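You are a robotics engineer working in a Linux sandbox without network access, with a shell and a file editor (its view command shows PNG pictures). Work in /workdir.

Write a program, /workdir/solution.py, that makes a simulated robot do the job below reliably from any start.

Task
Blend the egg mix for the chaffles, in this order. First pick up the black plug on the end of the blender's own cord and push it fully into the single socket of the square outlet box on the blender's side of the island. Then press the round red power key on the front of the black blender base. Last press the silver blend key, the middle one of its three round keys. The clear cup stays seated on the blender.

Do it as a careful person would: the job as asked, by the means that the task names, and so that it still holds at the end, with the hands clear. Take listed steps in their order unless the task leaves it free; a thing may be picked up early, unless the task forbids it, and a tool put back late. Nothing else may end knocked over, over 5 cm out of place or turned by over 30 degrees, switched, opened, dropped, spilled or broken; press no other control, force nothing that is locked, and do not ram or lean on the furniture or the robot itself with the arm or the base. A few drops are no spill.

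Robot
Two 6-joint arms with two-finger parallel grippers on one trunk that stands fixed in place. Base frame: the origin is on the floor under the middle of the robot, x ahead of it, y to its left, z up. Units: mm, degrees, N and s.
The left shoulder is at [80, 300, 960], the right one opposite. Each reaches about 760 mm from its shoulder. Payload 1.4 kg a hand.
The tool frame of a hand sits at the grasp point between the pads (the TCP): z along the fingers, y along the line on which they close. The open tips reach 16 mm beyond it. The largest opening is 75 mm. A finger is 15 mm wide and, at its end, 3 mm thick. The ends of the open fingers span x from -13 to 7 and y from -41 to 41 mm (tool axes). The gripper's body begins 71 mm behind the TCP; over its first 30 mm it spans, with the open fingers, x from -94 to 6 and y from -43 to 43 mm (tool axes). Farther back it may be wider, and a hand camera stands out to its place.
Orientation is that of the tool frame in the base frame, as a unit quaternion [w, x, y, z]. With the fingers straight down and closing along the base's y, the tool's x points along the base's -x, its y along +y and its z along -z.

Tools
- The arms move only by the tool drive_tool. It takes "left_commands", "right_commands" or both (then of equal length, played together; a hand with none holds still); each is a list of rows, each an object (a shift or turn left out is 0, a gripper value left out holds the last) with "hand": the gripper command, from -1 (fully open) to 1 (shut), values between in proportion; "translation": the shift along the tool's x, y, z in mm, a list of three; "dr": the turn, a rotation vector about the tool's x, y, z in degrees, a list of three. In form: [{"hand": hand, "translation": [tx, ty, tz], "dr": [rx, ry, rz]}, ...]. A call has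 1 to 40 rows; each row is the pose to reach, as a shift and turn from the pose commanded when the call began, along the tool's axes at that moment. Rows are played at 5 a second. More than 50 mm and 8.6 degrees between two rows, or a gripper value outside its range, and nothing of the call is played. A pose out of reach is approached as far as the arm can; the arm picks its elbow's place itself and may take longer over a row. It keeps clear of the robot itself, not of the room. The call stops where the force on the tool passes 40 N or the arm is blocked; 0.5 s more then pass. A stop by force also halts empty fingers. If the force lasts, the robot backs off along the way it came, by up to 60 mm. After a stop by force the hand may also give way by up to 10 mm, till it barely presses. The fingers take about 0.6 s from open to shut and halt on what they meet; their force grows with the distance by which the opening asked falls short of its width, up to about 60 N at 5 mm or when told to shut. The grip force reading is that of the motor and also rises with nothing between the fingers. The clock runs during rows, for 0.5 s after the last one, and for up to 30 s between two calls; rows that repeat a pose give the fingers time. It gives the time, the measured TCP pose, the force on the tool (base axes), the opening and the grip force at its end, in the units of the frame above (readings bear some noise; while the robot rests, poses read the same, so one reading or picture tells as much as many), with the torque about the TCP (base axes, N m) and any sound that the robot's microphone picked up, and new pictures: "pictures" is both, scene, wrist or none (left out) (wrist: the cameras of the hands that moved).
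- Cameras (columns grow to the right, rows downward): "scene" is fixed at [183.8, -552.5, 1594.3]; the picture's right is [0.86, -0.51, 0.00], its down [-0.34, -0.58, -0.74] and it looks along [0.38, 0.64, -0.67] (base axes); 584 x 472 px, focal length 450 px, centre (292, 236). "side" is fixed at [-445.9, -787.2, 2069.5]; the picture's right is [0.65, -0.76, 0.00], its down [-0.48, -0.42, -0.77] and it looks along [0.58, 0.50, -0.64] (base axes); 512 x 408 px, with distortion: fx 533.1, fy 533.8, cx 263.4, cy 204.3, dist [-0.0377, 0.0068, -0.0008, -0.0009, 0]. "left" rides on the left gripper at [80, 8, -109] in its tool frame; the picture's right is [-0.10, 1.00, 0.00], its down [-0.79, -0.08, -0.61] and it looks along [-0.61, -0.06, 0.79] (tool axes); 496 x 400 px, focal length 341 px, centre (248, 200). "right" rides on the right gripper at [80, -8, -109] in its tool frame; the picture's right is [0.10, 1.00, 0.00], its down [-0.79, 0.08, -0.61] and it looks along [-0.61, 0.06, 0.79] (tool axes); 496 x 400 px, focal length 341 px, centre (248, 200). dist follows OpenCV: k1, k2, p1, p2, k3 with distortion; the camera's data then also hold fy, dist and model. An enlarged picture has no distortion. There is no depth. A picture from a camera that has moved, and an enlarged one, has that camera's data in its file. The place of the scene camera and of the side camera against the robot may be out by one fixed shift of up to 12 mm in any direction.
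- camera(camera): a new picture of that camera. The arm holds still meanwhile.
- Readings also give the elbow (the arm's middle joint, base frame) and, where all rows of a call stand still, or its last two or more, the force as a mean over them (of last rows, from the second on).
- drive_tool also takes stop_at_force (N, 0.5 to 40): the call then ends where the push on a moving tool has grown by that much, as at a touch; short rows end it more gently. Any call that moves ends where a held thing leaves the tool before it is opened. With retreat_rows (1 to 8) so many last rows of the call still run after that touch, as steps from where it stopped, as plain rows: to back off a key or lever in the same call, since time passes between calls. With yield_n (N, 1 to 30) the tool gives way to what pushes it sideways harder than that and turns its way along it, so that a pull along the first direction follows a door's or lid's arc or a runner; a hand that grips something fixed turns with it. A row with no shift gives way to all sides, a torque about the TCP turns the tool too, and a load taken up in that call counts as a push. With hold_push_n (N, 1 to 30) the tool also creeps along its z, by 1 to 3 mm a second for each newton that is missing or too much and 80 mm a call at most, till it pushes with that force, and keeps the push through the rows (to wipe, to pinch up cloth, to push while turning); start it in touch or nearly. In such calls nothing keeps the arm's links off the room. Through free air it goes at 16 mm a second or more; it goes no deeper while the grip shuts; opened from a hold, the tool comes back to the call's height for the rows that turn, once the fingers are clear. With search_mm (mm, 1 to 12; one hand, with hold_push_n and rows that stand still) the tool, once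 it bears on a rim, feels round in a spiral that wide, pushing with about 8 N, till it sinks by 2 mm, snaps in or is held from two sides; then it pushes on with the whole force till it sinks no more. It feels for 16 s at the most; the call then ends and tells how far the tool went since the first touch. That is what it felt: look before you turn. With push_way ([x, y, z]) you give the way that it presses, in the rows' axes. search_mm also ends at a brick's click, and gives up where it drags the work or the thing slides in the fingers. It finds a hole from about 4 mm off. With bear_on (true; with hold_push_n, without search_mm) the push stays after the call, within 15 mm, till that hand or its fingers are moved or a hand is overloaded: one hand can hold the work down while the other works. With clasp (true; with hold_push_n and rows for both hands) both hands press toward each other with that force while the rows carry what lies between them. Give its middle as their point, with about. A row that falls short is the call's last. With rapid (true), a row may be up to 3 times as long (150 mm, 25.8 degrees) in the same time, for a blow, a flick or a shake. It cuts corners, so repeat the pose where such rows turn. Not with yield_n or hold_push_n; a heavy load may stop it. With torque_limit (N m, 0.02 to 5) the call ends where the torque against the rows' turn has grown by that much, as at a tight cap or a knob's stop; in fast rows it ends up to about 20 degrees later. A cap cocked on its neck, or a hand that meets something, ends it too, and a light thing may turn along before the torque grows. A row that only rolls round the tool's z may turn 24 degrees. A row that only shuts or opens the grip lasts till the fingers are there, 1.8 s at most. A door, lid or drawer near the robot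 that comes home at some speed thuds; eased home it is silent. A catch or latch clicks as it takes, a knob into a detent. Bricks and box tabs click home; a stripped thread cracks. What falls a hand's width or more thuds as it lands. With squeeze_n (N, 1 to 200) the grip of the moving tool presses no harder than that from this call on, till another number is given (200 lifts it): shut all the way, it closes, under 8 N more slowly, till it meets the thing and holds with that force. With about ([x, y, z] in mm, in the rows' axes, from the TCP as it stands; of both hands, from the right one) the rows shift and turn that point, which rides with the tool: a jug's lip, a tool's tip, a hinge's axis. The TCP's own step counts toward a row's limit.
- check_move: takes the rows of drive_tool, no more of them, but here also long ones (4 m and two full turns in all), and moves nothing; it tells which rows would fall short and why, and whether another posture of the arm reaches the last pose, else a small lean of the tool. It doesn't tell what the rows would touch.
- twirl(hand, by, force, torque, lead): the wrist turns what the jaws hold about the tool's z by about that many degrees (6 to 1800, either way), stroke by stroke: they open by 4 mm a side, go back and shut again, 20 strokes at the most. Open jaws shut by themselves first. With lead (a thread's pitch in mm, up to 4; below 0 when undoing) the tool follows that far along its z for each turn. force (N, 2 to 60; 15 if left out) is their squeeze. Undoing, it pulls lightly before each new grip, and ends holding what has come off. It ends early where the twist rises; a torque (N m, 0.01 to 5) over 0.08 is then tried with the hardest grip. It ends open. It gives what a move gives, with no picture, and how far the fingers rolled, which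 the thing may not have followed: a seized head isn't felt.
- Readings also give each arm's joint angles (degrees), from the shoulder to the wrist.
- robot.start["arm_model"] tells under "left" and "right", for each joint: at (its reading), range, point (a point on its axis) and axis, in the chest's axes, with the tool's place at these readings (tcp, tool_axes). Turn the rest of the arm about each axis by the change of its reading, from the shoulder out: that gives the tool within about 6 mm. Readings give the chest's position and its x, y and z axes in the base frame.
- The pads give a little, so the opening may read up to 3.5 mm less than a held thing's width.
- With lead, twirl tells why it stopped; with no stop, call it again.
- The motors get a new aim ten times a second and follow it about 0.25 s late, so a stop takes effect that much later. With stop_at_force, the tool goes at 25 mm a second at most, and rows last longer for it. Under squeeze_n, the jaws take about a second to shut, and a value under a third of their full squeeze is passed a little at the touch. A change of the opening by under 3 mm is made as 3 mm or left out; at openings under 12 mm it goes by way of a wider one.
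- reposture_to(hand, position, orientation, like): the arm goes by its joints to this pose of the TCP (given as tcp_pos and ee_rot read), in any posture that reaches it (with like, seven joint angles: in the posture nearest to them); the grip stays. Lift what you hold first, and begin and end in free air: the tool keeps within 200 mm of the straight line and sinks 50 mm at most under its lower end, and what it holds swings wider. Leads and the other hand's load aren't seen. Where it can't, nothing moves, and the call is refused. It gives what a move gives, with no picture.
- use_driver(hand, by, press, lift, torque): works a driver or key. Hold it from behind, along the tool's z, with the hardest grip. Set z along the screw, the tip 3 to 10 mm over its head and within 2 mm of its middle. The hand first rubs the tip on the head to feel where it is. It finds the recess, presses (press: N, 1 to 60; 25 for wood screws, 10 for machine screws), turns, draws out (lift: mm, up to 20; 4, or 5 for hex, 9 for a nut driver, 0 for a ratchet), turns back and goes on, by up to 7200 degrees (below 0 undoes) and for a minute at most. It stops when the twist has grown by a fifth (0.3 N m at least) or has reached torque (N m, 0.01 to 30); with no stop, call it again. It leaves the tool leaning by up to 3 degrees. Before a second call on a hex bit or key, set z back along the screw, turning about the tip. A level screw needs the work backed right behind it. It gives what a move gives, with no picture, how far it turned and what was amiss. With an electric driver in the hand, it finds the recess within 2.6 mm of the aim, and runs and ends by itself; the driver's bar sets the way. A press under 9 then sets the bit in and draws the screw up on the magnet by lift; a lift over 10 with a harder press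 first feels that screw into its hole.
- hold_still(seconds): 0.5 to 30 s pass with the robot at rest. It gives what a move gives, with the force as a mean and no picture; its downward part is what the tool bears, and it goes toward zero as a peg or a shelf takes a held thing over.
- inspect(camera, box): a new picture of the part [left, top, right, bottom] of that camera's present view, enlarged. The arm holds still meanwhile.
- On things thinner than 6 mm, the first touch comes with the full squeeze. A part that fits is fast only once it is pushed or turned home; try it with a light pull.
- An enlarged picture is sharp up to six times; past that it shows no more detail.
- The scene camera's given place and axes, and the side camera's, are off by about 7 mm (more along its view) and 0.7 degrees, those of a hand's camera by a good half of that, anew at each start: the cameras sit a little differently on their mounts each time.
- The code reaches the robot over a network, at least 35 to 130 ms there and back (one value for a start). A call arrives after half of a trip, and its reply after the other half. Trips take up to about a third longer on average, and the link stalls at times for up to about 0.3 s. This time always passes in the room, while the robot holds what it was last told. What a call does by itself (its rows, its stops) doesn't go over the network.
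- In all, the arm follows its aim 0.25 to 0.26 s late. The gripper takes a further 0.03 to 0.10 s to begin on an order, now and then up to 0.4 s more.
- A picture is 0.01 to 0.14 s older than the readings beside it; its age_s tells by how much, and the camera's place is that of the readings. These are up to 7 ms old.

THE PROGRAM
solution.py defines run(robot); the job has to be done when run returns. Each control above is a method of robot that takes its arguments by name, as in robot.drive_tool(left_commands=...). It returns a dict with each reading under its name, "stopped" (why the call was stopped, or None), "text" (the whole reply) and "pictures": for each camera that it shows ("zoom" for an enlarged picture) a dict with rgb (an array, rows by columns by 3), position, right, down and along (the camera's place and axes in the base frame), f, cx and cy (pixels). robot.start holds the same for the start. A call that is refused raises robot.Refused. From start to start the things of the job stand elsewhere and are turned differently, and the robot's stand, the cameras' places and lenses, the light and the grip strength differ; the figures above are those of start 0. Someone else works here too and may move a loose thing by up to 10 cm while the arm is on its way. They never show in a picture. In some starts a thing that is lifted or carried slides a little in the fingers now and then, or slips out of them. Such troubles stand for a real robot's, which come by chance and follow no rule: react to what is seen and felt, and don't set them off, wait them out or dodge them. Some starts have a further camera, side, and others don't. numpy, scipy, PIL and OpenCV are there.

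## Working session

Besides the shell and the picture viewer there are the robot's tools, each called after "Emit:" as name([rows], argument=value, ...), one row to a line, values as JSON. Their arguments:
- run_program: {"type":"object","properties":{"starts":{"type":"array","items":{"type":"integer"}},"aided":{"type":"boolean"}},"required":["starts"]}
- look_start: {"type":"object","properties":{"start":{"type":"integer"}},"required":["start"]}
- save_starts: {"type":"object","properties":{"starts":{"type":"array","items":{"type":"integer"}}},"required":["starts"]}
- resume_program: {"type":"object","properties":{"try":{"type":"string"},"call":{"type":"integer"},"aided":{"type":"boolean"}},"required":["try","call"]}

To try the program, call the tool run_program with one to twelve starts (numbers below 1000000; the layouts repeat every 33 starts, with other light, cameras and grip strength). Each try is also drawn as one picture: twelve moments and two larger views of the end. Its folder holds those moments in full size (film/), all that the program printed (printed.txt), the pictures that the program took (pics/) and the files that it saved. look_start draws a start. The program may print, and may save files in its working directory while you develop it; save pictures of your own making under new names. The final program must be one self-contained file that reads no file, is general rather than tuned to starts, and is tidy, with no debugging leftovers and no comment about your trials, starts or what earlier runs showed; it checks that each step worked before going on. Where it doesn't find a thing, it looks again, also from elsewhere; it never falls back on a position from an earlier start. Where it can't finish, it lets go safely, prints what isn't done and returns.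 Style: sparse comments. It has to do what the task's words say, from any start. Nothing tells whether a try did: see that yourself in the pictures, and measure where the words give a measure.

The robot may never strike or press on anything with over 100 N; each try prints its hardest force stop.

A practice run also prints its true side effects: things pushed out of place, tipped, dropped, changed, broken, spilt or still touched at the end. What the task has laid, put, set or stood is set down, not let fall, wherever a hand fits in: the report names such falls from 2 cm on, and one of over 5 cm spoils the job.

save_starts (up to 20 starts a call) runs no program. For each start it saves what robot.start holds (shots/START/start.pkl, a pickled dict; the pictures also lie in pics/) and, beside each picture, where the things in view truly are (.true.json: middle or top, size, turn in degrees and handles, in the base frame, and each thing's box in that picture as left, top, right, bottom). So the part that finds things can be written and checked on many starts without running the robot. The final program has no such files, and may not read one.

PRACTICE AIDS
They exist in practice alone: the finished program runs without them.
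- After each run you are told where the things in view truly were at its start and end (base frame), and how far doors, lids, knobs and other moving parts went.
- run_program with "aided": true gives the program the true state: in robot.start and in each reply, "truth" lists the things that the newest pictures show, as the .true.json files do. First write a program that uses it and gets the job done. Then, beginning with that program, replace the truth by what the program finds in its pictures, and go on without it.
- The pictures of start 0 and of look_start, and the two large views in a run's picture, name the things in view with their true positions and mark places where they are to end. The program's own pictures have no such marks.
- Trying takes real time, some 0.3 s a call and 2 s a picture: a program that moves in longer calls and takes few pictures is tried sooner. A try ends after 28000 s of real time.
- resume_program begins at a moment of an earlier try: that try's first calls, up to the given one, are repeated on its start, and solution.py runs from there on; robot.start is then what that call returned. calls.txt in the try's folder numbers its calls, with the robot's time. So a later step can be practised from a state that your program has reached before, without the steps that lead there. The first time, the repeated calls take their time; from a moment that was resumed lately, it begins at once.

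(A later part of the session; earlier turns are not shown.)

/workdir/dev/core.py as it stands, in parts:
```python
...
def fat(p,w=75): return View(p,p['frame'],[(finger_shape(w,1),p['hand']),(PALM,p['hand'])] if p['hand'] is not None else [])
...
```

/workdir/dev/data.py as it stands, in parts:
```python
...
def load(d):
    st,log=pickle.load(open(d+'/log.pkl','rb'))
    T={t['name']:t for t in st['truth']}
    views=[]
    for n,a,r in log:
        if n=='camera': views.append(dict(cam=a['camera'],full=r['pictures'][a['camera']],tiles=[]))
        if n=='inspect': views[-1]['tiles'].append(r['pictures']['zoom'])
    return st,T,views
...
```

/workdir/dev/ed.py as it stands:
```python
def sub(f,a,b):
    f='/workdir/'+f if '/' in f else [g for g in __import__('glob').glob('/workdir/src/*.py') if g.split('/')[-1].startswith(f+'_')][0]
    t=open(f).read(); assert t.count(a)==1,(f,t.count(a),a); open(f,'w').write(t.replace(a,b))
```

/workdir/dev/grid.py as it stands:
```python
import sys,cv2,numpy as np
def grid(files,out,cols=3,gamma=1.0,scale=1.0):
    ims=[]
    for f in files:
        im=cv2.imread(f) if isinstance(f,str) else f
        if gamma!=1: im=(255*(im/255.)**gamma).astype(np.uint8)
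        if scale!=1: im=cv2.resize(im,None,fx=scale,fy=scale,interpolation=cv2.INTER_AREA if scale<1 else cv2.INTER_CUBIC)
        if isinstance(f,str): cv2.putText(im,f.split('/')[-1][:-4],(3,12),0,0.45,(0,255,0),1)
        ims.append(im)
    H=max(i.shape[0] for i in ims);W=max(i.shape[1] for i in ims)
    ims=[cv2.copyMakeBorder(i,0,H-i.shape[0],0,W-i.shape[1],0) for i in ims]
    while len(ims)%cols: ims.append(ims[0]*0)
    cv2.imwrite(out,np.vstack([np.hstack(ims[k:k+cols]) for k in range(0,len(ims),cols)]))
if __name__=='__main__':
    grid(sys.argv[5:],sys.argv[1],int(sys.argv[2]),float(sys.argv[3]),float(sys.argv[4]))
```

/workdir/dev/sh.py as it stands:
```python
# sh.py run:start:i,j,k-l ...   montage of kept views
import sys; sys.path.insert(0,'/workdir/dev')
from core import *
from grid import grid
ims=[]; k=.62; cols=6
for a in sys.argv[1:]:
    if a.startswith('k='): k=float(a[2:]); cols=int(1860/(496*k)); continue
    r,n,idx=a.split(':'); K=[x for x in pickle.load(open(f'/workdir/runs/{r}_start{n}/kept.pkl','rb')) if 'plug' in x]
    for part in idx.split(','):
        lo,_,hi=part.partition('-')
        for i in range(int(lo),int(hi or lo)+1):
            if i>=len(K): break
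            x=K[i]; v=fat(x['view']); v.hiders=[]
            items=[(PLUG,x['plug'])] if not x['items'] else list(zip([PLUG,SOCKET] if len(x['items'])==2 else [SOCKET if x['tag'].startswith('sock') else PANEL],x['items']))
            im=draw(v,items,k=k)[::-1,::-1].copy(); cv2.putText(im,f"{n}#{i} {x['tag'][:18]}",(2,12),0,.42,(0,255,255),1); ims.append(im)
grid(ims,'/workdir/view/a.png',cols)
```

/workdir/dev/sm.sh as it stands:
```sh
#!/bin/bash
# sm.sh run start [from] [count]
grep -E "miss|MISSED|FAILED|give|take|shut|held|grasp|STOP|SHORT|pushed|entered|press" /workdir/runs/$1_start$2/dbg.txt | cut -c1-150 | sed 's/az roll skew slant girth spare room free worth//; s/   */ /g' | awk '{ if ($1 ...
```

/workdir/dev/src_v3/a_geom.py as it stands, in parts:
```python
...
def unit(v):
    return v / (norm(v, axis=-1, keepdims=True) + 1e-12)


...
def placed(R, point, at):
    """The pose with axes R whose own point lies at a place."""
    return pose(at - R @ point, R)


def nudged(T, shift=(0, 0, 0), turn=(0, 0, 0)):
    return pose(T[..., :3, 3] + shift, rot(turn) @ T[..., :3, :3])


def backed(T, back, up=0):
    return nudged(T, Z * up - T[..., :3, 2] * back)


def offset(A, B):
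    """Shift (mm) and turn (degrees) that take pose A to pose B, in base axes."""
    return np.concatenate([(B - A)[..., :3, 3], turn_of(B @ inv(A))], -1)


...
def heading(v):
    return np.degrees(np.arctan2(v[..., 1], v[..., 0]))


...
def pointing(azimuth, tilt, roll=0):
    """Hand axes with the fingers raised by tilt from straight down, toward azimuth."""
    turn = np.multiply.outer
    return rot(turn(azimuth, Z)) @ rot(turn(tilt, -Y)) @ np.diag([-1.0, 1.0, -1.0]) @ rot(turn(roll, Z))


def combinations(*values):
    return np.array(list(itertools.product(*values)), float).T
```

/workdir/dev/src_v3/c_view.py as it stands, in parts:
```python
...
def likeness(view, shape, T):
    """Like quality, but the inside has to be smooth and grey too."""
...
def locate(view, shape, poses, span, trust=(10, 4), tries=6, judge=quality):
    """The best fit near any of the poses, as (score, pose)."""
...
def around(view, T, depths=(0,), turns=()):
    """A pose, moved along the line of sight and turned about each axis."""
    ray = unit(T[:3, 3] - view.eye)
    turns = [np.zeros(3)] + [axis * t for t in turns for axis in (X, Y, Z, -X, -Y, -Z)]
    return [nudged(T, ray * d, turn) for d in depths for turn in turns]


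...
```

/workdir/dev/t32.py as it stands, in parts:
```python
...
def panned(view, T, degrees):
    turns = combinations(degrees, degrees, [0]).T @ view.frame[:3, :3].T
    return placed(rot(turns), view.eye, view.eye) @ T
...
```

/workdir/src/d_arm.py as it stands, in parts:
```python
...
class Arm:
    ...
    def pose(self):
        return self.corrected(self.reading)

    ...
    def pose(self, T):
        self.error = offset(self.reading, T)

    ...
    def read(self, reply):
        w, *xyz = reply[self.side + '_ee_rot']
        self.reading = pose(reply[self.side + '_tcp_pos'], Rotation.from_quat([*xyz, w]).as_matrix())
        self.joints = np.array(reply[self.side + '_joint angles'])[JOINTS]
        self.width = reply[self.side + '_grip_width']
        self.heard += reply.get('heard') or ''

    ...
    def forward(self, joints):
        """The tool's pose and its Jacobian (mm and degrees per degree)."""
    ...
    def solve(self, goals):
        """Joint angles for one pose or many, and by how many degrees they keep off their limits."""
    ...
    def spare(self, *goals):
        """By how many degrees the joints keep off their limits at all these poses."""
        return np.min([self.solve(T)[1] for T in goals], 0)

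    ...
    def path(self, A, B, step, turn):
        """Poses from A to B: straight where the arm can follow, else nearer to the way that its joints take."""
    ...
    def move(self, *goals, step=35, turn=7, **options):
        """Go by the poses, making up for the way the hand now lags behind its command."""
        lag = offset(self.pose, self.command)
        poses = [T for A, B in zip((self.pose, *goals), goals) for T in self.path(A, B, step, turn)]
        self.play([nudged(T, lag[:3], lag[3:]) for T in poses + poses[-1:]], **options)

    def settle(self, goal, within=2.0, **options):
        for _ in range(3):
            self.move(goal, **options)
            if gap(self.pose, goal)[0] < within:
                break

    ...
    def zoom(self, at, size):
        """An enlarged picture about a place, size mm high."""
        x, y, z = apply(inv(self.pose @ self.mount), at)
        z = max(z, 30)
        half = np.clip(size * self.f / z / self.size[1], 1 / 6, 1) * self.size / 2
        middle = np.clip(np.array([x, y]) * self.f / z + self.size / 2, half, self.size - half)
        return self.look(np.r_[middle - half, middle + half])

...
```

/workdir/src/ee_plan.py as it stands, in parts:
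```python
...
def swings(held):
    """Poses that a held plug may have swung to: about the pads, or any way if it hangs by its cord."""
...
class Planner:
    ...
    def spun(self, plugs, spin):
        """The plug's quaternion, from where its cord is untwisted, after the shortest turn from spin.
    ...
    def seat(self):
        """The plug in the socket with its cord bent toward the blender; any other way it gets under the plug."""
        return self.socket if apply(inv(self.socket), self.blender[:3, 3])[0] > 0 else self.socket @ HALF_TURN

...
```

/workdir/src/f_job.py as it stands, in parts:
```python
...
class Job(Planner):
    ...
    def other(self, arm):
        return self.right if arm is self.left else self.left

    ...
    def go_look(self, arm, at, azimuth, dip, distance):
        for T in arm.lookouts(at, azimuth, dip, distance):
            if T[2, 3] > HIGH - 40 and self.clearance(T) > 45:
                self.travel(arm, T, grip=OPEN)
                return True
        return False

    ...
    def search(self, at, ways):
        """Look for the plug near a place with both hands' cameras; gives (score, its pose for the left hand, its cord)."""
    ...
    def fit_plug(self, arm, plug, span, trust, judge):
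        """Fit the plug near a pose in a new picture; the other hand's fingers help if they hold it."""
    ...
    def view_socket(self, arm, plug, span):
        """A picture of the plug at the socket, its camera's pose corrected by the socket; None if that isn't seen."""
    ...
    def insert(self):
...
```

```bash
cd /workdir/dev; cat > e1.py <<'E'
from ed import sub
sub('c','''def blobs(''','''def panned(view, T, by=5):
    """A pose as it would seem if the camera were turned a little."""
    turns = combinations((-by, 0, by), (-by, 0, by), [0]).T @ view.frame[:3, :3].T
    return placed(rot(turns), view.eye, view.eye) @ T


def blobs(''')
sub('f','''        side = heading(over[:3, 2]) + 105
        right.error = self.errors[1]
        if side < 90 and self.go_look(right, self.seat[:3, 3] + Z * 20, side, 22, 370):
            view = self.view_socket(right, over @ left.held, 35)
            if view is not None:
                right.pose = view.frame @ inv(right.mount)
                return [right, left]
        return [left]
''','''        return [self.right, left] if self.watch_socket(heading(over[:3, 2]) + 105) else [left]

    def watch_socket(self, azimuth):
        """Set the right hand's camera to show the socket from a side; gives whether it does."""
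        arm = self.right
        arm.error = self.errors[1]
        for turn in (0, -15) if azimuth < 90 else ():
            if self.go_look(arm, self.socket[:3, 3] + Z * 20, azimuth + turn, 22, 370):
                view = arm.zoom(self.socket[:3, 3], 190)
                poses = [P for T in panned(view, self.socket) for P in around(view, T, (-12, 0, 12))]
                score, seen = locate(view, SOCKET, poses, 20, (6, 2))
                tr(f'sock right {score:.2f} {offset(self.socket, seen)}', self, None, view, [(SOCKET, seen)])  #DBG
                if score > 0.48:
                    arm.pose = self.socket @ inv(seen) @ arm.pose
                    return True
        return False
''')
sub('f','''        left, right = self.left, self.right
        seated = self.seat @ inv(left.held)''','''        left = self.left
        seated = self.seat @ inv(left.held)''')
sub('f','for along in (0, 0, 2, -2, 4, -4):','for along in (0, 0, 2, -2, 4, -4, 6, -6):')
E
python e1.py; cd ..; grep -E 'sock|both|MISSED|pushed|entered|SHORT|STOP' runs/030_start3/dbg.txt | sed -E 's/  +/ /g; s/\[ /[/g' | cut -c1-125 | tail -n +7; ./dev/sm.sh 030 15 1 22
```

```text
57s #12 both 0.87 rel [0.8 0.1 25.6] yaw 0.2 lean [-0.3 -0.3] | true [1.4 -1.4 26.5] 136.0 2
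SHORT left [-5.9 0.9 -22.5 0.2 3.8 -0.1] [5.7 27.3 86.8 7.6 132.6 26. ] [43. 64. -0.] [41. 41. 41. 41. 41. 41. 42. 42. 43. 43
61s entered rel [-0.7 -0.2 11. ] yaw -0.4 lean [-0. -0.3] | true [0. -1.4 12.5] 135.0 2
STOP left stopped in row 14 (left hand): the arm was blocked; the commanded pose is now the measured one
66s #13 sock left 0.75 [0.3 -2.2 -0.4 -0.1 -0.2 -0.2] 
66s #14 both out 0.91 4.9 rel [-1. 0.9 6.8] yaw -0.8 lean [-0.2 0.5] | true [0.7 -0.7 6.5] 135.0 1
pushed 29 4.92
SHORT left [1.5 3.2 21.9 0.6 -4.2 1.3] [5.7 28.4 86.5 8.3 132.5 26.9] [42. 70. -6.] [40. 40.] {'stops so far': 1}
SHORT left [0.1 3.8 24. 0.8 -4.4 1.4] [5.7 28.4 86.4 7.9 132.7 26.9] [42. 70. -6.] [39. 39.] {'stops so far': 1}
SHORT left [0.2 2.7 23.3 0.6 -4.2 0.9] [5.7 28.4 86.5 7.6 133.1 26.8] [42. 70. -6.] [39. 39. 39.] {'stops so far': 1}
STOP left stopped in row 14 (left hand): the arm was blocked; the commanded pose is now the measured one
75s #15 sock left 0.83 [-1. -3.4 -1.1 -0.1 -0.3 0.7] 
75s #16 both out 0.84 2.2 rel [-0.5 0.1 8.8] yaw -0.2 lean [-0.3 0.3] | true [0.7 -0.7 3.5] 135.0 1
pushed 32 2.17
SHORT left [2.9 3.1 28.7 -0.2 -5.3 1.6] [5.7 28.7 87.4 7.8 132.4 26.3] [42. 69. -6.] [40. 40.] {'stops so far': 2}
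SHORT left [2.1 3.8 32. -0. -5.9 1.7] [5.7 28.6 86.6 7.8 132.5 26.8] [42. 71. -7.] [40. 40.] {'stops so far': 2}
STOP left stopped in row 14 (left hand): the arm was blocked; the commanded pose is now the measured one
85s #17 sock left 0.83 [0.9 -2.1 -1.3 -0. -0.2 -0.3] 
85s #18 both out 0.86 -1.2 rel [-0.2 -0. 8.8] yaw 0.6 lean [-0.4 -0.2] | true [0.7 -0.7 0.5] 135.0 1
pushed 35 snap -1.24
 grasp az -22 tilt 66 roll -90 at 59 skew 0 slant 31 girth 9 spare 33 room 11 free 12 sight 0.8 worth -10 twist -196
MISSED the plug cannot be gripped where it lies
 grasp az -26 tilt 62 roll -90 at 59 skew 0 slant 25 girth 9 spare 37 room 10 free 11 sight 0.7 worth -10 twist -131
 grasp az -30 tilt 62 roll -90 at 59 skew 3 slant 28 girth 9 spare 40 room 17 free 13 sight 0.8 worth -13 twist -143
[-22.220.9 32.5] 
 grasp az -30 tilt 58 roll -90 at 59 skew 2 slant 24 girth 9 spare 42 room 22 free 14 sight 0.7 worth -12 twist -147
[4.4 -2.7 32.1][4.2 -0.3 8.6]
MISSED the plug gives way before the fingers
 grasp az -18 tilt 62 roll -90 at 59 skew 1 slant 34 girth 9 spare 31 room 8 free 12 sight 0.8 worth -10 twist -195
 grasp az -18 tilt 62 roll -90 at 59 skew 0 slant 34 girth 9 spare 31 room 13 free 11 sight 0.8 worth -11 twist -194
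[-20.113.3 25. ]
 grasp az -18 tilt 62 roll -90 at 59 skew 0 slant 33 girth 9 spare 31 room 14 free 11 sight 0.8 worth -10 twist -193
[-1.31.8 36.6] [2.2 3.1 14.1][-1.11.8 -2. ]
200s shut 4.2 | true [609. 132. 929.] 35.0 66
 held [ 4. 0.6 59.1] 34.71 [ 0.3 -1. -0.2] twist -194.07
 give L [ -76. 73. -152.] R [80. 80. 45.] cord [ 0.2 1. -0.2] hook [-0.7 0.2 0.7] pad -12.0 1
 held [ 3.8 0.8 59.7] 32.02 [ 0.2 -1. -0.1] twist -185.41
[-52.8-17.3 50.8] [-1.80.7 35.7] [1.8 0.9 16.9][2. -1.4 -0.3]
224s shut 22.4 | true [ 516. 107. 1068.] -16.0 100
STOP left stopped in row 9 (left hand): the force on the tool passed its limit at 40 N (the readings are from after the stop); the commanded pose is n
 held [ -0.1 1.8 -12. ] -179.09 [ 1. -0. -0.] twist -182.43
 take L [-61. 91. -91.] R [60. 90. 90.] cord [ 0.5 0.9 -0. ] hook [0. 0. 1.] [-209. -94. 160.] 30
```

```bash
cd /workdir/dev; cat > e1.py <<'E'
from ed import sub
sub('f','''            home = nudged(left.command, -Z * (out - 2))
''','')
sub('f','''            out = 5 if np.isnan(out) else out
            left.settle(nudged(self.seat, Z * out) @ inv(left.held), 1.5)''','''            left.settle(nudged(self.seat, Z * np.nan_to_num(out, nan=5)) @ inv(left.held), 1.5)''')
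sub('f','(29, 32, 35, 37)','(29, 31, 34, 37)')
E
python e1.py;  cut -c1-170 ../runs/030_start15/dbg.txt | grep -vE 'calib|panel|sock|both|miss |grasp' | sed 's/RAW.*//; s/  */ /g' | awk '!/guess/ || /#/' | head -34; python sh.py k=.62 030:15:0-17
```

```text
8s survey S [ 4.1 -2.3] -45.6 K [ 4.2 -2.6] -42.5
12s #0 guess 0.75 0.49 1.00 x12 at [592. 148. 945.5] yaw -92 tilt 57 | true [600. 139. 929.] 33.0 67
12s #1 guess 0.75 0.87 1.00 x12 at [613.7 132.3 924.8] yaw -95 tilt 64 | true [600. 139. 929.] 33.0 67
30s #2 guess 0.77 0.55 1.13 x10 at [600.9 140.9 938. ] yaw -147 tilt 68 | true [600. 139. 929.] 33.0 67
30s #3 guess 0.77 0.81 1.13 x10 at [614.3 125.3 926.9] yaw -148 tilt 67 | true [600. 139. 929.] 33.0 67
51s #4 see left 0.81 0.73 off [-17.4 6.2 14.2 -13.7 -12.6 0.2] at [596.2 132.3 936.6] yaw -146 tilt 86 | true [606. 134. 925.] 35.0 87 ERR [-9.8 -1.7 11.6] 
MISSED the plug cannot be gripped where it lies
61s #5 guess 0.71 0.48 0.99 x-13 at [615.3 114.2 926.5] yaw -147 tilt 69 | true [609. 131. 928.] 37.0 67
61s #6 guess 0.71 0.78 0.99 x-13 at [621.5 124.7 926.8] yaw -144 tilt 67 | true [609. 131. 928.] 37.0 67
75s #7 guess 0.72 0.51 1.12 x5 at [610.6 134. 934. ] yaw -97 tilt 57 | true [609. 131. 928.] 37.0 67
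75s #8 guess 0.72 0.88 1.12 x5 at [619. 123.7 925.6] yaw -110 tilt 68 | true [609. 131. 928.] 37.0 67
94s #9 see left 0.68 0.63 off [-14.6 5.1 11.8 0.5 -5.5 -8.6] at [605.7 129.9 936.8] yaw -125 tilt 70 | true [609. 131. 928.] 37.0 67 ERR [-3.3 -1.1 8.8] 
97s #10 see left 0.57 0.50 off [-5.6 4. -5.6 12.4 0.8 -0.2] at [600.2 132.6 931.2] yaw -118 tilt 59 | true [608. 132. 929.] 35.0 67 ERR [-7.8 0.6 2.2] 
97s #11 see left 0.58 0.50 off [ 25.6 -8.9 -16.5 -15.4 1.3 0.8] at [631.1 121.8 914.6] yaw -138 tilt 83 | true [608. 132. 929.] 35.0 67 ERR [ 23.1 -10.2 -14.4] 
99s #12 see left 0.59 0.49 off [ -2.7 -1.4 6.7 1.8 -14.5 -1.9] at [596.2 131.2 936.4] yaw -128 tilt 66 | true [608. 132. 929.] 35.0 67 ERR [-11.8 -0.8 7.4] 
99s #13 see left 0.61 0.46 off [ 1.4 -2.8 0.3 0.9 -3.4 -2.5] at [601.6 130. 931.3] yaw -123 tilt 60 | true [608. 132. 929.] 35.0 67 ERR [-6.4 -2. 2.3] 
103s #14 see left 0.68 0.61 off [-3.3 2.2 1.8 13. -9.7 -0.2] at [591.9 131.9 939. ] yaw -128 tilt 62 | true [608. 132. 929.] 35.0 67 ERR [-16.1 -0.1 10. ] 
MISSED the plug gives way before the fingers
114s #15 guess 0.72 0.46 1.07 x11 at [608.3 121.9 932.6] yaw -147 tilt 69 | true [608. 132. 929.] 35.0 67
114s #16 guess 0.72 0.78 1.07 x11 at [619.5 123.5 925.6] yaw -146 tilt 67 | true [608. 132. 929.] 35.0 67
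114s #17 guess 0.60 0.43 0.96 x0 at [591.2 264.6 957. ] yaw 177 tilt 63 | true [608. 132. 929.] 35.0 67
114s #18 guess 0.60 0.66 0.96 x0 at [581.2 259.6 977.5] yaw 178 tilt 61 | true [608. 132. 929.] 35.0 67
130s #19 guess 0.73 0.50 1.06 x7 at [616.3 131.9 928.9] yaw -91 tilt 57 | true [608. 132. 929.] 35.0 67
130s #20 guess 0.73 0.88 1.06 x7 at [619.7 124.6 926. ] yaw -105 tilt 65 | true [608. 132. 929.] 35.0 67
148s #21 guess 0.77 0.54 1.04 x13 at [609.3 134.3 937.4] yaw -145 tilt 68 | true [608. 132. 929.] 35.0 67
148s #22 guess 0.77 0.65 1.04 x13 at [624.6 118.4 925.9] yaw -146 tilt 67 | true [608. 132. 929.] 35.0 67
166s #23 guess 0.80 0.57 1.13 x12 at [609.2 130.2 936.1] yaw -146 tilt 68 | true [608. 132. 929.] 35.0 67
166s #24 guess 0.80 0.81 1.13 x12 at [619.7 124.8 924.2] yaw -146 tilt 67 | true [608. 132. 929.] 35.0 67
190s #25 see left 0.89 0.89 off [-19.1 4.2 15.3 -0.7 2.1 -0.3] at [600.8 129. 939.6] yaw -147 tilt 67 | true [608. 132. 929.] 35.0 67 ERR [-7.2 -3. 10.6] 
193s #26 see left 0.85 0.84 off [ 0.3 2.7 0.4 0.7 -0.5 1.6] at [600.8 131.5 929.1] yaw -145 tilt 66 | true [608. 132. 929.] 35.0 67 ERR [-7.2 -0.5 0.1] 
195s #27 see left 0.87 0.87 off [-0.7 -2. -0.2 0. 0.1 -0.5] at [600.2 129.6 928.7] yaw -145 tilt 66 | true [608. 132. 929.] 35.0 67 ERR [-7.8 -2.4 -0.3] 
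199s #28 see left 0.89 0.87 off [-0.6 0.8 0.6 -0.6 -0.3 -0.6] at [599.7 130.5 929.2] yaw -146 tilt 67 | true [608. 132. 929.] 35.0 67 ERR [-8.3 -1.5 0.2] 
200s shut 4.2 | true [609. 132. 929.] 35.0 66
203s #29 see left 0.89 0.89 off [-3.4 1.8 -7.6 5.2 7.1 -1.9] at [599. 130.7 988.1] yaw -148 tilt 59 | true [605. 133. 987.] 34.0 59 ERR [-6. -2.3 1.1] 
```

View /workdir/view/a.png

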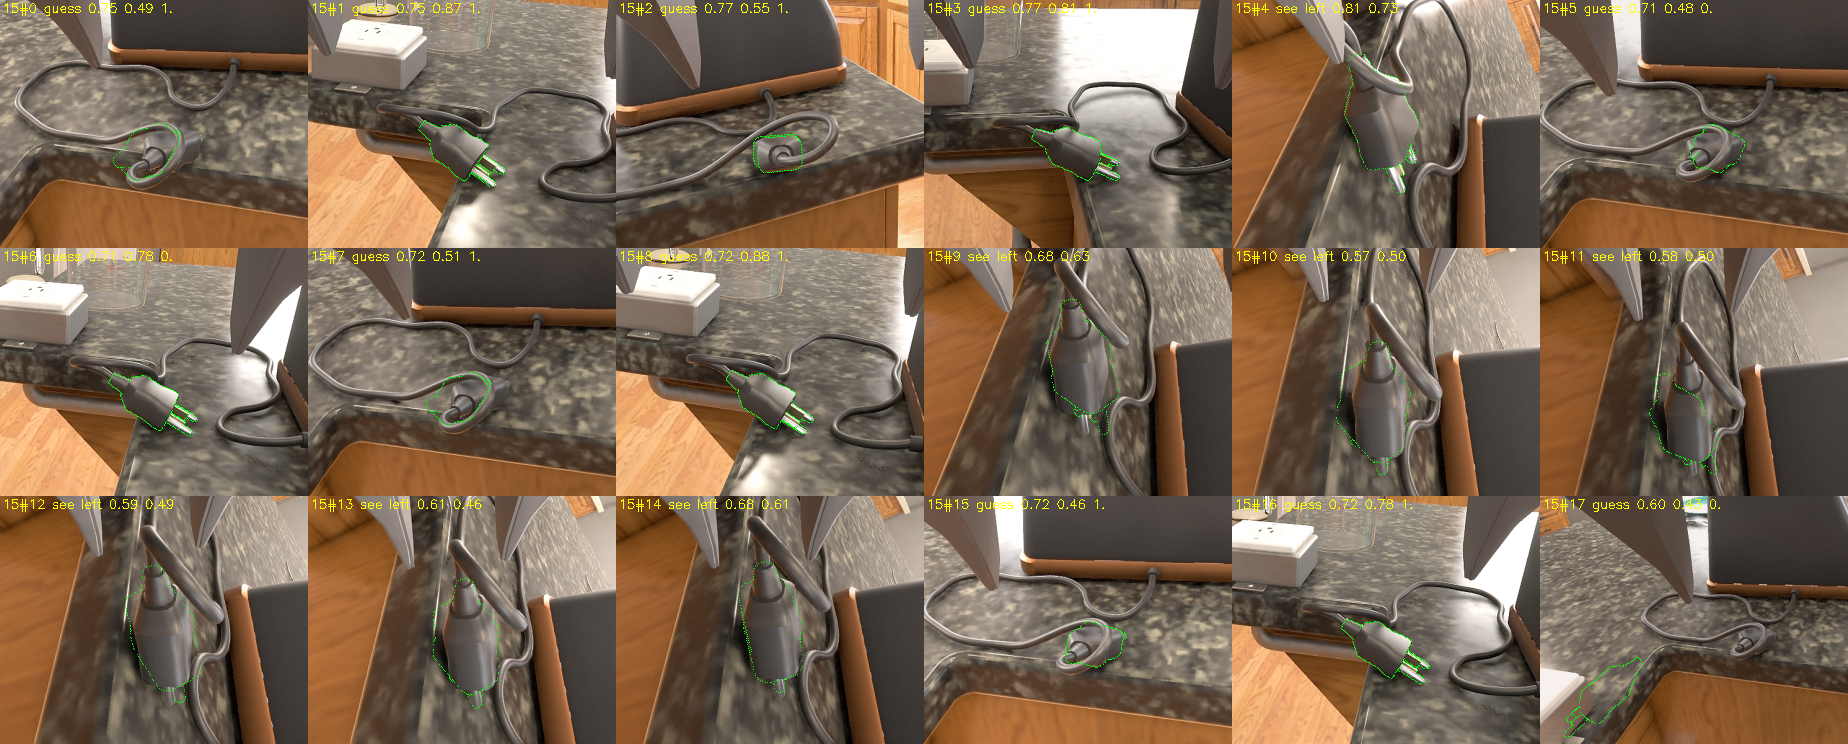

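```bash
cd /workdir/dev; cat > t33.py <<'E'
import sys,time,glob; sys.path.insert(0,'/workdir/dev')
from core import *
n=0
for f in sorted(glob.glob('/workdir/runs/030_start*/kept.pkl'))+sorted(glob.glob('/workdir/runs/027_start*/kept.pkl')):
    K=[x for x in pickle.load(open(f,'rb')) if 'plug' in x]
    for i,x in enumerate(K):
        t=x['truth'].get('blender plug')
        if not x['tag'].startswith('see left') or not t or t['centre'][2]>955 or x['width'][0]<31.5: continue
        v=fat(x['view'],x['width'][0]); p=x['plug']; s0=likeness(v,PLUG,p); n+=1
        if s0>0.75: continue
        s,q=locate(v,PLUG,[P for T in p@pose(R=rot(np.outer(range(-80,81,20),Z))) for P in around(v,T,(-10,0,10))],8,(8,5),judge=likeness)
        e=lambda T:((heading(T[:3,0])-t['yaw']+90)%180-90, np.degrees(np.arccos(T[2,2]))-t['tilt'])
        if s>s0+0.03: print(f.split('/')[-2],i,f'{s0:.2f}>{s:.2f}','err %.0f %.0f > %.0f %.0f'%(*e(p),*e(q)))
print(n)
E
python t33.py
```

```text
030_start15 9 0.63>0.88 err 18 3 > -2 0
030_start15 10 0.50>0.74 err 27 -8 > -3 0
030_start15 11 0.50>0.54 err 7 16 > -1 18
030_start15 12 0.49>0.79 err 17 -1 > -2 -0
030_start15 13 0.46>0.74 err 22 -7 > -1 -0
030_start15 14 0.61>0.79 err 17 -5 > 2 -1
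027_start20 5 0.62>0.69 err -5 10 > -28 2
027_start20 6 0.66>0.70 err -17 6 > -35 1
112
```

```bash
cd /workdir/dev; cat > e1.py <<'E'
from ed import sub
sub('f','''        if found[0] < 0.8 and holder.held is not None:
            found = max(found, locate(view, PLUG, hand @ swings(holder.held), 8, trust), key=lambda f: f[0])
''','''        if found[0] < 0.8 and holder.held is not None:
            found = better(found, locate(view, PLUG, hand @ swings(holder.held), 8, trust))
        elif found[0] < 0.75:
            spins = found[1] @ pose(R=rot(np.outer(range(-80, 81, 20), Z)))
            found = better(found, locate(view, PLUG, around(view, spins, (-10, 0, 10)), 8, trust, judge=judge), 0.1)
''')
sub('f','''            wider = self.fit_plug(arm, plug, 2.2 * span, (12, 10), judge)
            score, seen = wider if wider[0] > score + 0.05 else (score, seen)
''','''            score, seen = better((score, seen), self.fit_plug(arm, plug, 2.2 * span, (12, 10), judge), 0.05)
''')
sub('f','''        self.last_seen, self.spin = seen[:3, 3], self.spun(seen, self.spin)
        return score, seen
''','''        self.last_seen, self.spin = seen[:3, 3], self.spun(seen, self.spin)
        self.cord = (self.cord - NECK) @ plug[:3, :3].T @ seen[:3, :3] + NECK
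        return score, seen
''')
sub('c','''    """A pose, moved along the line of sight and turned about each axis."""
    ray = unit(T[:3, 3] - view.eye)
    turns = [np.zeros(3)] + [axis * t for t in turns for axis in (X, Y, Z, -X, -Y, -Z)]
    return [nudged(T, ray * d, turn) for d in depths for turn in turns]
''','''    """One pose or many, moved along the line of sight and turned about each axis."""
    turns = [np.zeros(3)] + [axis * t for t in turns for axis in (X, Y, Z, -X, -Y, -Z)]
    return [nudged(P, unit(P[:3, 3] - view.eye) * d, turn) for P in np.reshape(T, (-1, 4, 4)) for d in depths for turn in turns]
''')
sub('c','''def locate(''','''def better(found, other, margin=0):
    """Of two (score, pose) pairs the first, unless the other beats it by the margin."""
    return other if other[0] > found[0] + margin else found


def locate(''')
sub('f','''                poses = [P for T in panned(view, self.socket) for P in around(view, T, (-12, 0, 12))]
                score, seen = locate(view, SOCKET, poses, 20, (6, 2))''','''                score, seen = locate(view, SOCKET, around(view, panned(view, self.socket), (-12, 0, 12)), 20, (6, 2))''')
sub('e','''        poses = [P for T in turns for P in around(view, T, (-25, -12, 0, 12, 25))]
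        score, seen = locate(view, SOCKET, poses, 16, tries=8)''','''        score, seen = locate(view, SOCKET, around(view, turns, (-25, -12, 0, 12, 25)), 16, tries=8)''')
sub('e','''        poses = [P for T in turns for P in around(view, T, range(-30, 31, 10))]
        score, seen = locate(view, PANEL, poses, 12, (15, 5), tries=8)''','''        score, seen = locate(view, PANEL, around(view, turns, range(-30, 31, 10)), 12, (15, 5), tries=8)''')
sub('e','''    near = fit([view], shape, T, trust)[0]
    found = [(judge(view, shape, near) if gap(T, near)[1] < 3 * trust[1] else 0.0, near)]
    if found[0][0] < enough:
        poses = around(view, T, (-span, 0, span), (trust[1], 2 * trust[1]))
        found.append(locate(view, shape, poses, span, trust, judge=judge))
    return max(found, key=lambda f: f[0])
''','''    near = fit([view], shape, T, trust)[0]
    found = judge(view, shape, near) if gap(T, near)[1] < 3 * trust[1] else 0.0, near
    if found[0] >= enough:
        return found
    poses = around(view, T, (-span, 0, span), (trust[1], 2 * trust[1]))
    return better(found, locate(view, shape, poses, span, trust, judge=judge))
''')
sub('f','''            best = max(best, self.search(at, ways), key=lambda b: b[0])''','''            best = better(best, self.search(at, ways))''')
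E
python e1.py; python -c "import core"; grep -A8 '^224s' ../runs/030_start15/dbg.txt | cut -c1-200 | head -5; grep -n -B3 -A2 'passed' ../runs/030_start15/calls.txt | cut -c1-220 | head -12; ls ../runs/030_start15/film; ./sm.sh 030 6 1 12
```

```text
224s  shut 22.4  | true [ 516.  107. 1068.] -16.0 100
STOP left stopped in row 9 (left hand): the force on the tool passed its limit at 40 N (the readings are from after the stop); the commanded pose is now the measured one
227s #35 see right 0.91 0.62 off [-1.5  0.4 -1.4 -1.5  0.3 -0.1] at [ 503.7  108.7 1060.4] yaw 163 tilt 101 | true [ 515.  107. 1067.] -16.0 100 ERR [-11.3   1.7  -6.6] RAW [10.9 -4.7 -5.6] [87. 80. 5
   held [ -0.1   1.8 -12. ] -179.09 [ 1. -0. -0.] twist -182.43
  take L [-61.  91. -91.] R [60. 90. 90.] cord [ 0.5  0.9 -0. ] hook [0. 0. 1.] [-209.  -94.  160.] 30
00_0s.png
01_16s.png
02_37s.png
03_65s.png
04_84s.png
05_105s.png
06_124s.png
07_150s.png
08_177s.png
09_225s.png
10_273s.png
11_312s.png
 grasp az -22 tilt 46 roll 0 at 19 skew 15 slant 44 girth 20 spare 31 room 31 free 11 sight 1.0 worth -7 twist 276
 grasp az -22 tilt 46 roll 0 at 19 skew 15 slant 44 girth 20 spare 32 room 28 free 11 sight 1.0 worth -7 twist 276
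[5. 17.5 73.1]
 grasp az -22 tilt 46 roll 0 at 18 skew 16 slant 44 girth 20 spare 32 room 28 free 11 sight 1.0 worth -7 twist 275
[-3.1-1.2 34.7] [1.5 0.3 13.9][-5.21. -2.9] [2.7 -0. 0.5]
37s shut 19.0 | true [634. 53. 948.] 158.0 1
 held [ 1.4 0.1 22. ] 46.31 [-0. 1. -0.] twist 290.12
 give L [ -74. 59. -127.] R [70. 90. 45.] cord [ 0.3 0.9 -0. ] hook [ 0.7 -0.2 -0.7] pad -12.0 3
 held [-0.4 0.2 22.6] 44.77 [-0. 1. -0.] twist -19.6
[-41.6-4.5 63. ][-0.94.8 33.7] [0.1 -2.7 15.[-0.22. -2.5] [-0.1-1.3 -2.4] 
64s shut 22.2 | true [ 539. 4. 1074.] 165.0 89
 held [ 0.2 0.8 -10. ] -178.88 [-1. -0. -0.] twist -12.01
```

View /workdir/runs/030_start15/film.png

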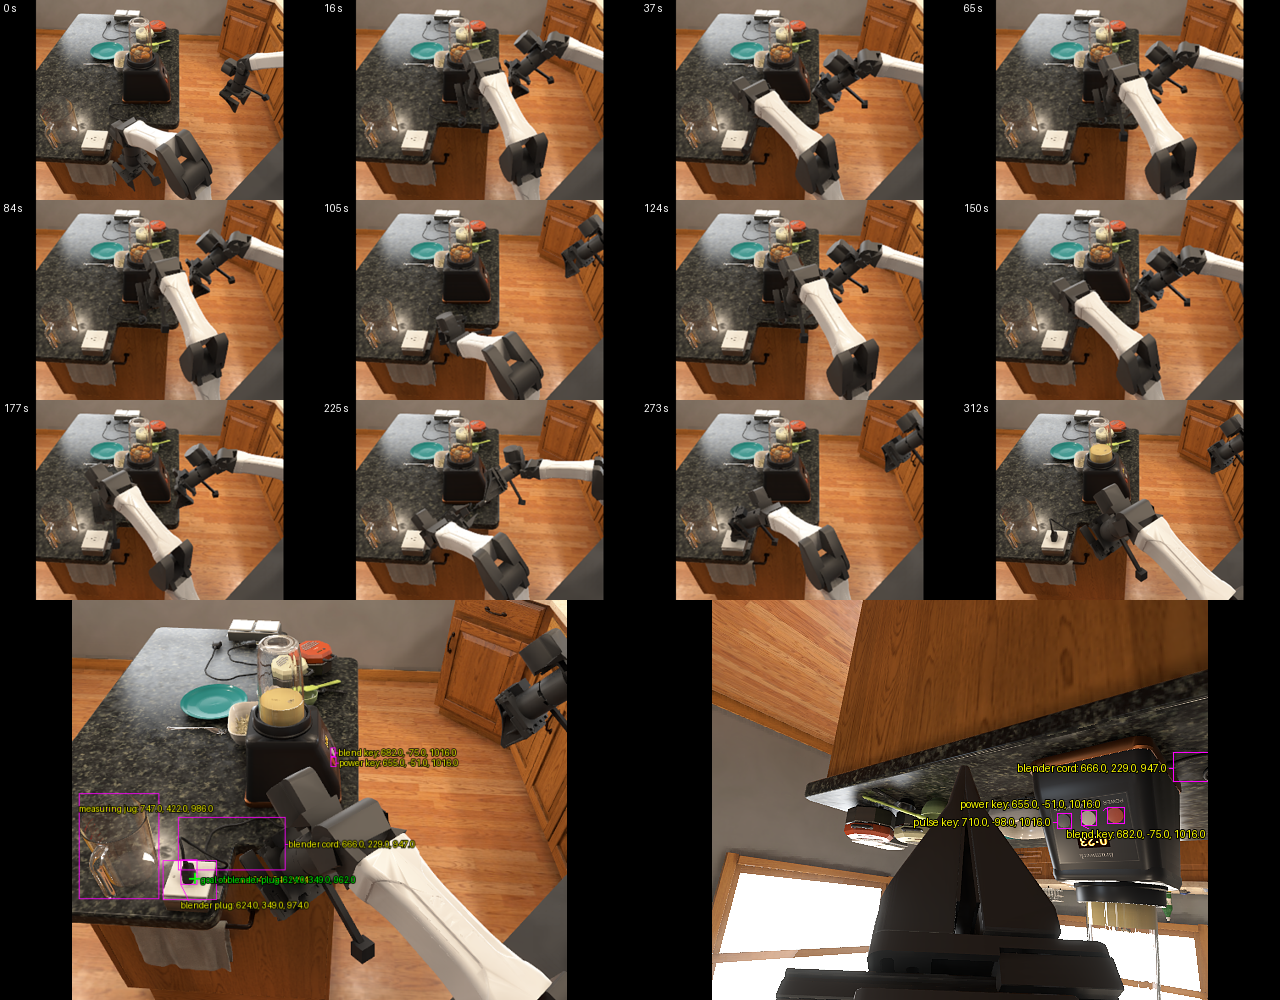

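```bash
cd /workdir; grep -n -E ' 22[3-7]\.' runs/030_start15/calls.txt | cut -c1-330; ls runs/030_start15; cat dev/rec.py | head -30; python - <<'E'
import sys; sys.path.insert(0,'/workdir/dev')
from core import *
s=pickle.load(open('/workdir/shots/15/start.pkl','rb'))
class R: start=s
a=Arm(R,'left'); print(a.range)
T=placed(pointing(-76,73,-152),PAD,np.array([516,160,1060.]))
for b in (0,40,80,120):
    j,sp=a.solve(backed(T,b)); J=a.forward(j)[1].copy(); J[:3]*=57.3/1000
    print(b,j,sp,np.linalg.svd(J)[1][-1].round(3), backed(T,b)[:3,3])
E
```

```text
142:142 223.6 s drive_tool
143:143 225.0 s drive_tool
144:144 227.2 s drive_tool
145:145 227.3 s inspect
calls.txt
dbg.txt
film
film.png
kept.pkl
pics
printed.txt
shots.png
solution.py
import pickle
class Rec:
    """wraps robot; logs calls"""
    def __init__(s,r):
        s.r=r; s.start=dict(r.start); s.log=[]; s.Refused=r.Refused; s.truth={}; s.clock=0; s.heard=[]
        if 'arm_model' not in s.start:
            st=pickle.load(open('/workdir/shots/0/start.pkl','rb'))
            s.start['arm_model']=st['arm_model']
        s.note(s.start)
    def note(s,r):
        for t in r.get('truth',[]) or []: s.truth[t['name']]=t
        s.clock=r.get('clock',s.clock)
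        if r.get('heard'): s.heard.append((s.clock,r['heard']))
    def __getattr__(s,n):
        f=getattr(s.r,n)
        def g(**k):
            r=f(**k); s.note(r); return r
        return g
calib left 0.95 [-0.7 -0.7 -1.1  0.1  0.1 -0. ]
[[-148.  173.]
 [ -88.  118.]
 [   2.  175.]
 [ -88.   88.]
 [   2.  178.]
 [-118.  118.]]
0 [-5.1 30.2 84.3 38.6 19.1 90.2] 13.13314054169128 0.074 [ 513.5  168.  1063.5]
40 [-10.1  32.7  76.3  58.5  17.4  75. ] 11.42096962167729 0.064 [ 504.3  205.1 1075.2]
80 [-15.2  37.8  65.1  81.1  17.   57.8] 2.8627032153971896 0.059 [ 495.   242.2 1086.9]
120 [-20.3  45.7  49.1  88.   18.1  41.5] -100.0 0.049 [ 485.8  279.3 1098.6]
```

View /workdir/runs/030_start15/film/09_225s.png

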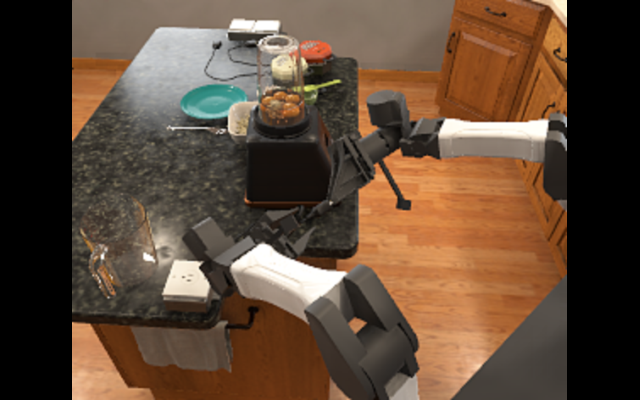

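```bash
cd /workdir/dev; cat > e1.py <<'E'
from ed import sub
sub('f','''        arm.move(backed(arm.pose, back), step=15)
''','''        ways = [backed(arm.pose, distance) for distance in range(back, 45, -10)]
        arm.move(next((T for T in ways if arm.spare(T) > 2), ways[-1]), step=15)
''')
E
python e1.py; python - <<'E'
import glob,re,numpy as np
for f in sorted(glob.glob('/workdir/runs/0[23]*_start*/dbg.txt')):
    L=open(f).read().splitlines(); P=[]
    for l in L:
        m=re.search(r'true \[([^\]]*)\] (\S+) (\S+)',l)
        if m and ('guess' in l or 'see left' in l): P.append(np.array(m.group(1).split(),float))
        if 'shut' in l: break
    if len(P)>1 and np.linalg.norm(P[-1]-P[0])>5: print(f.split('/')[-2],P[0],P[-1])
print()
for f in sorted(glob.glob('/workdir/runs/0[23]*_start*/dbg.txt')):
    t=open(f).read()
    if 'slipped' in t: print(f)
E
```

```text
022_start0 [582.  13. 947.] [531.  11. 928.]
022_start13 [669.  80. 947.] [685.  83. 950.]
022_start15 [600. 139. 929.] [615. 124. 927.]
022_start4 [606. 109. 947.] [611. 108. 948.]
025_start0 [582.  13. 947.] [558.  20. 930.]
025_start13 [669.  80. 947.] [703.  43. 928.]
025_start15 [600. 139. 929.] [590. 115. 928.]
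025_start17 [640. 163. 928.] [647. 195. 734.]
025_start2 [597.  56. 947.] [614.  47. 939.]
025_start20 [612.  57. 947.] [593. 107. 530.]
030_start15 [600. 139. 929.] [608. 132. 929.]

/workdir/runs/022_start18/dbg.txt
/workdir/runs/025_start28/dbg.txt
/workdir/runs/026_start20/dbg.txt
/workdir/runs/027_start13/dbg.txt
```

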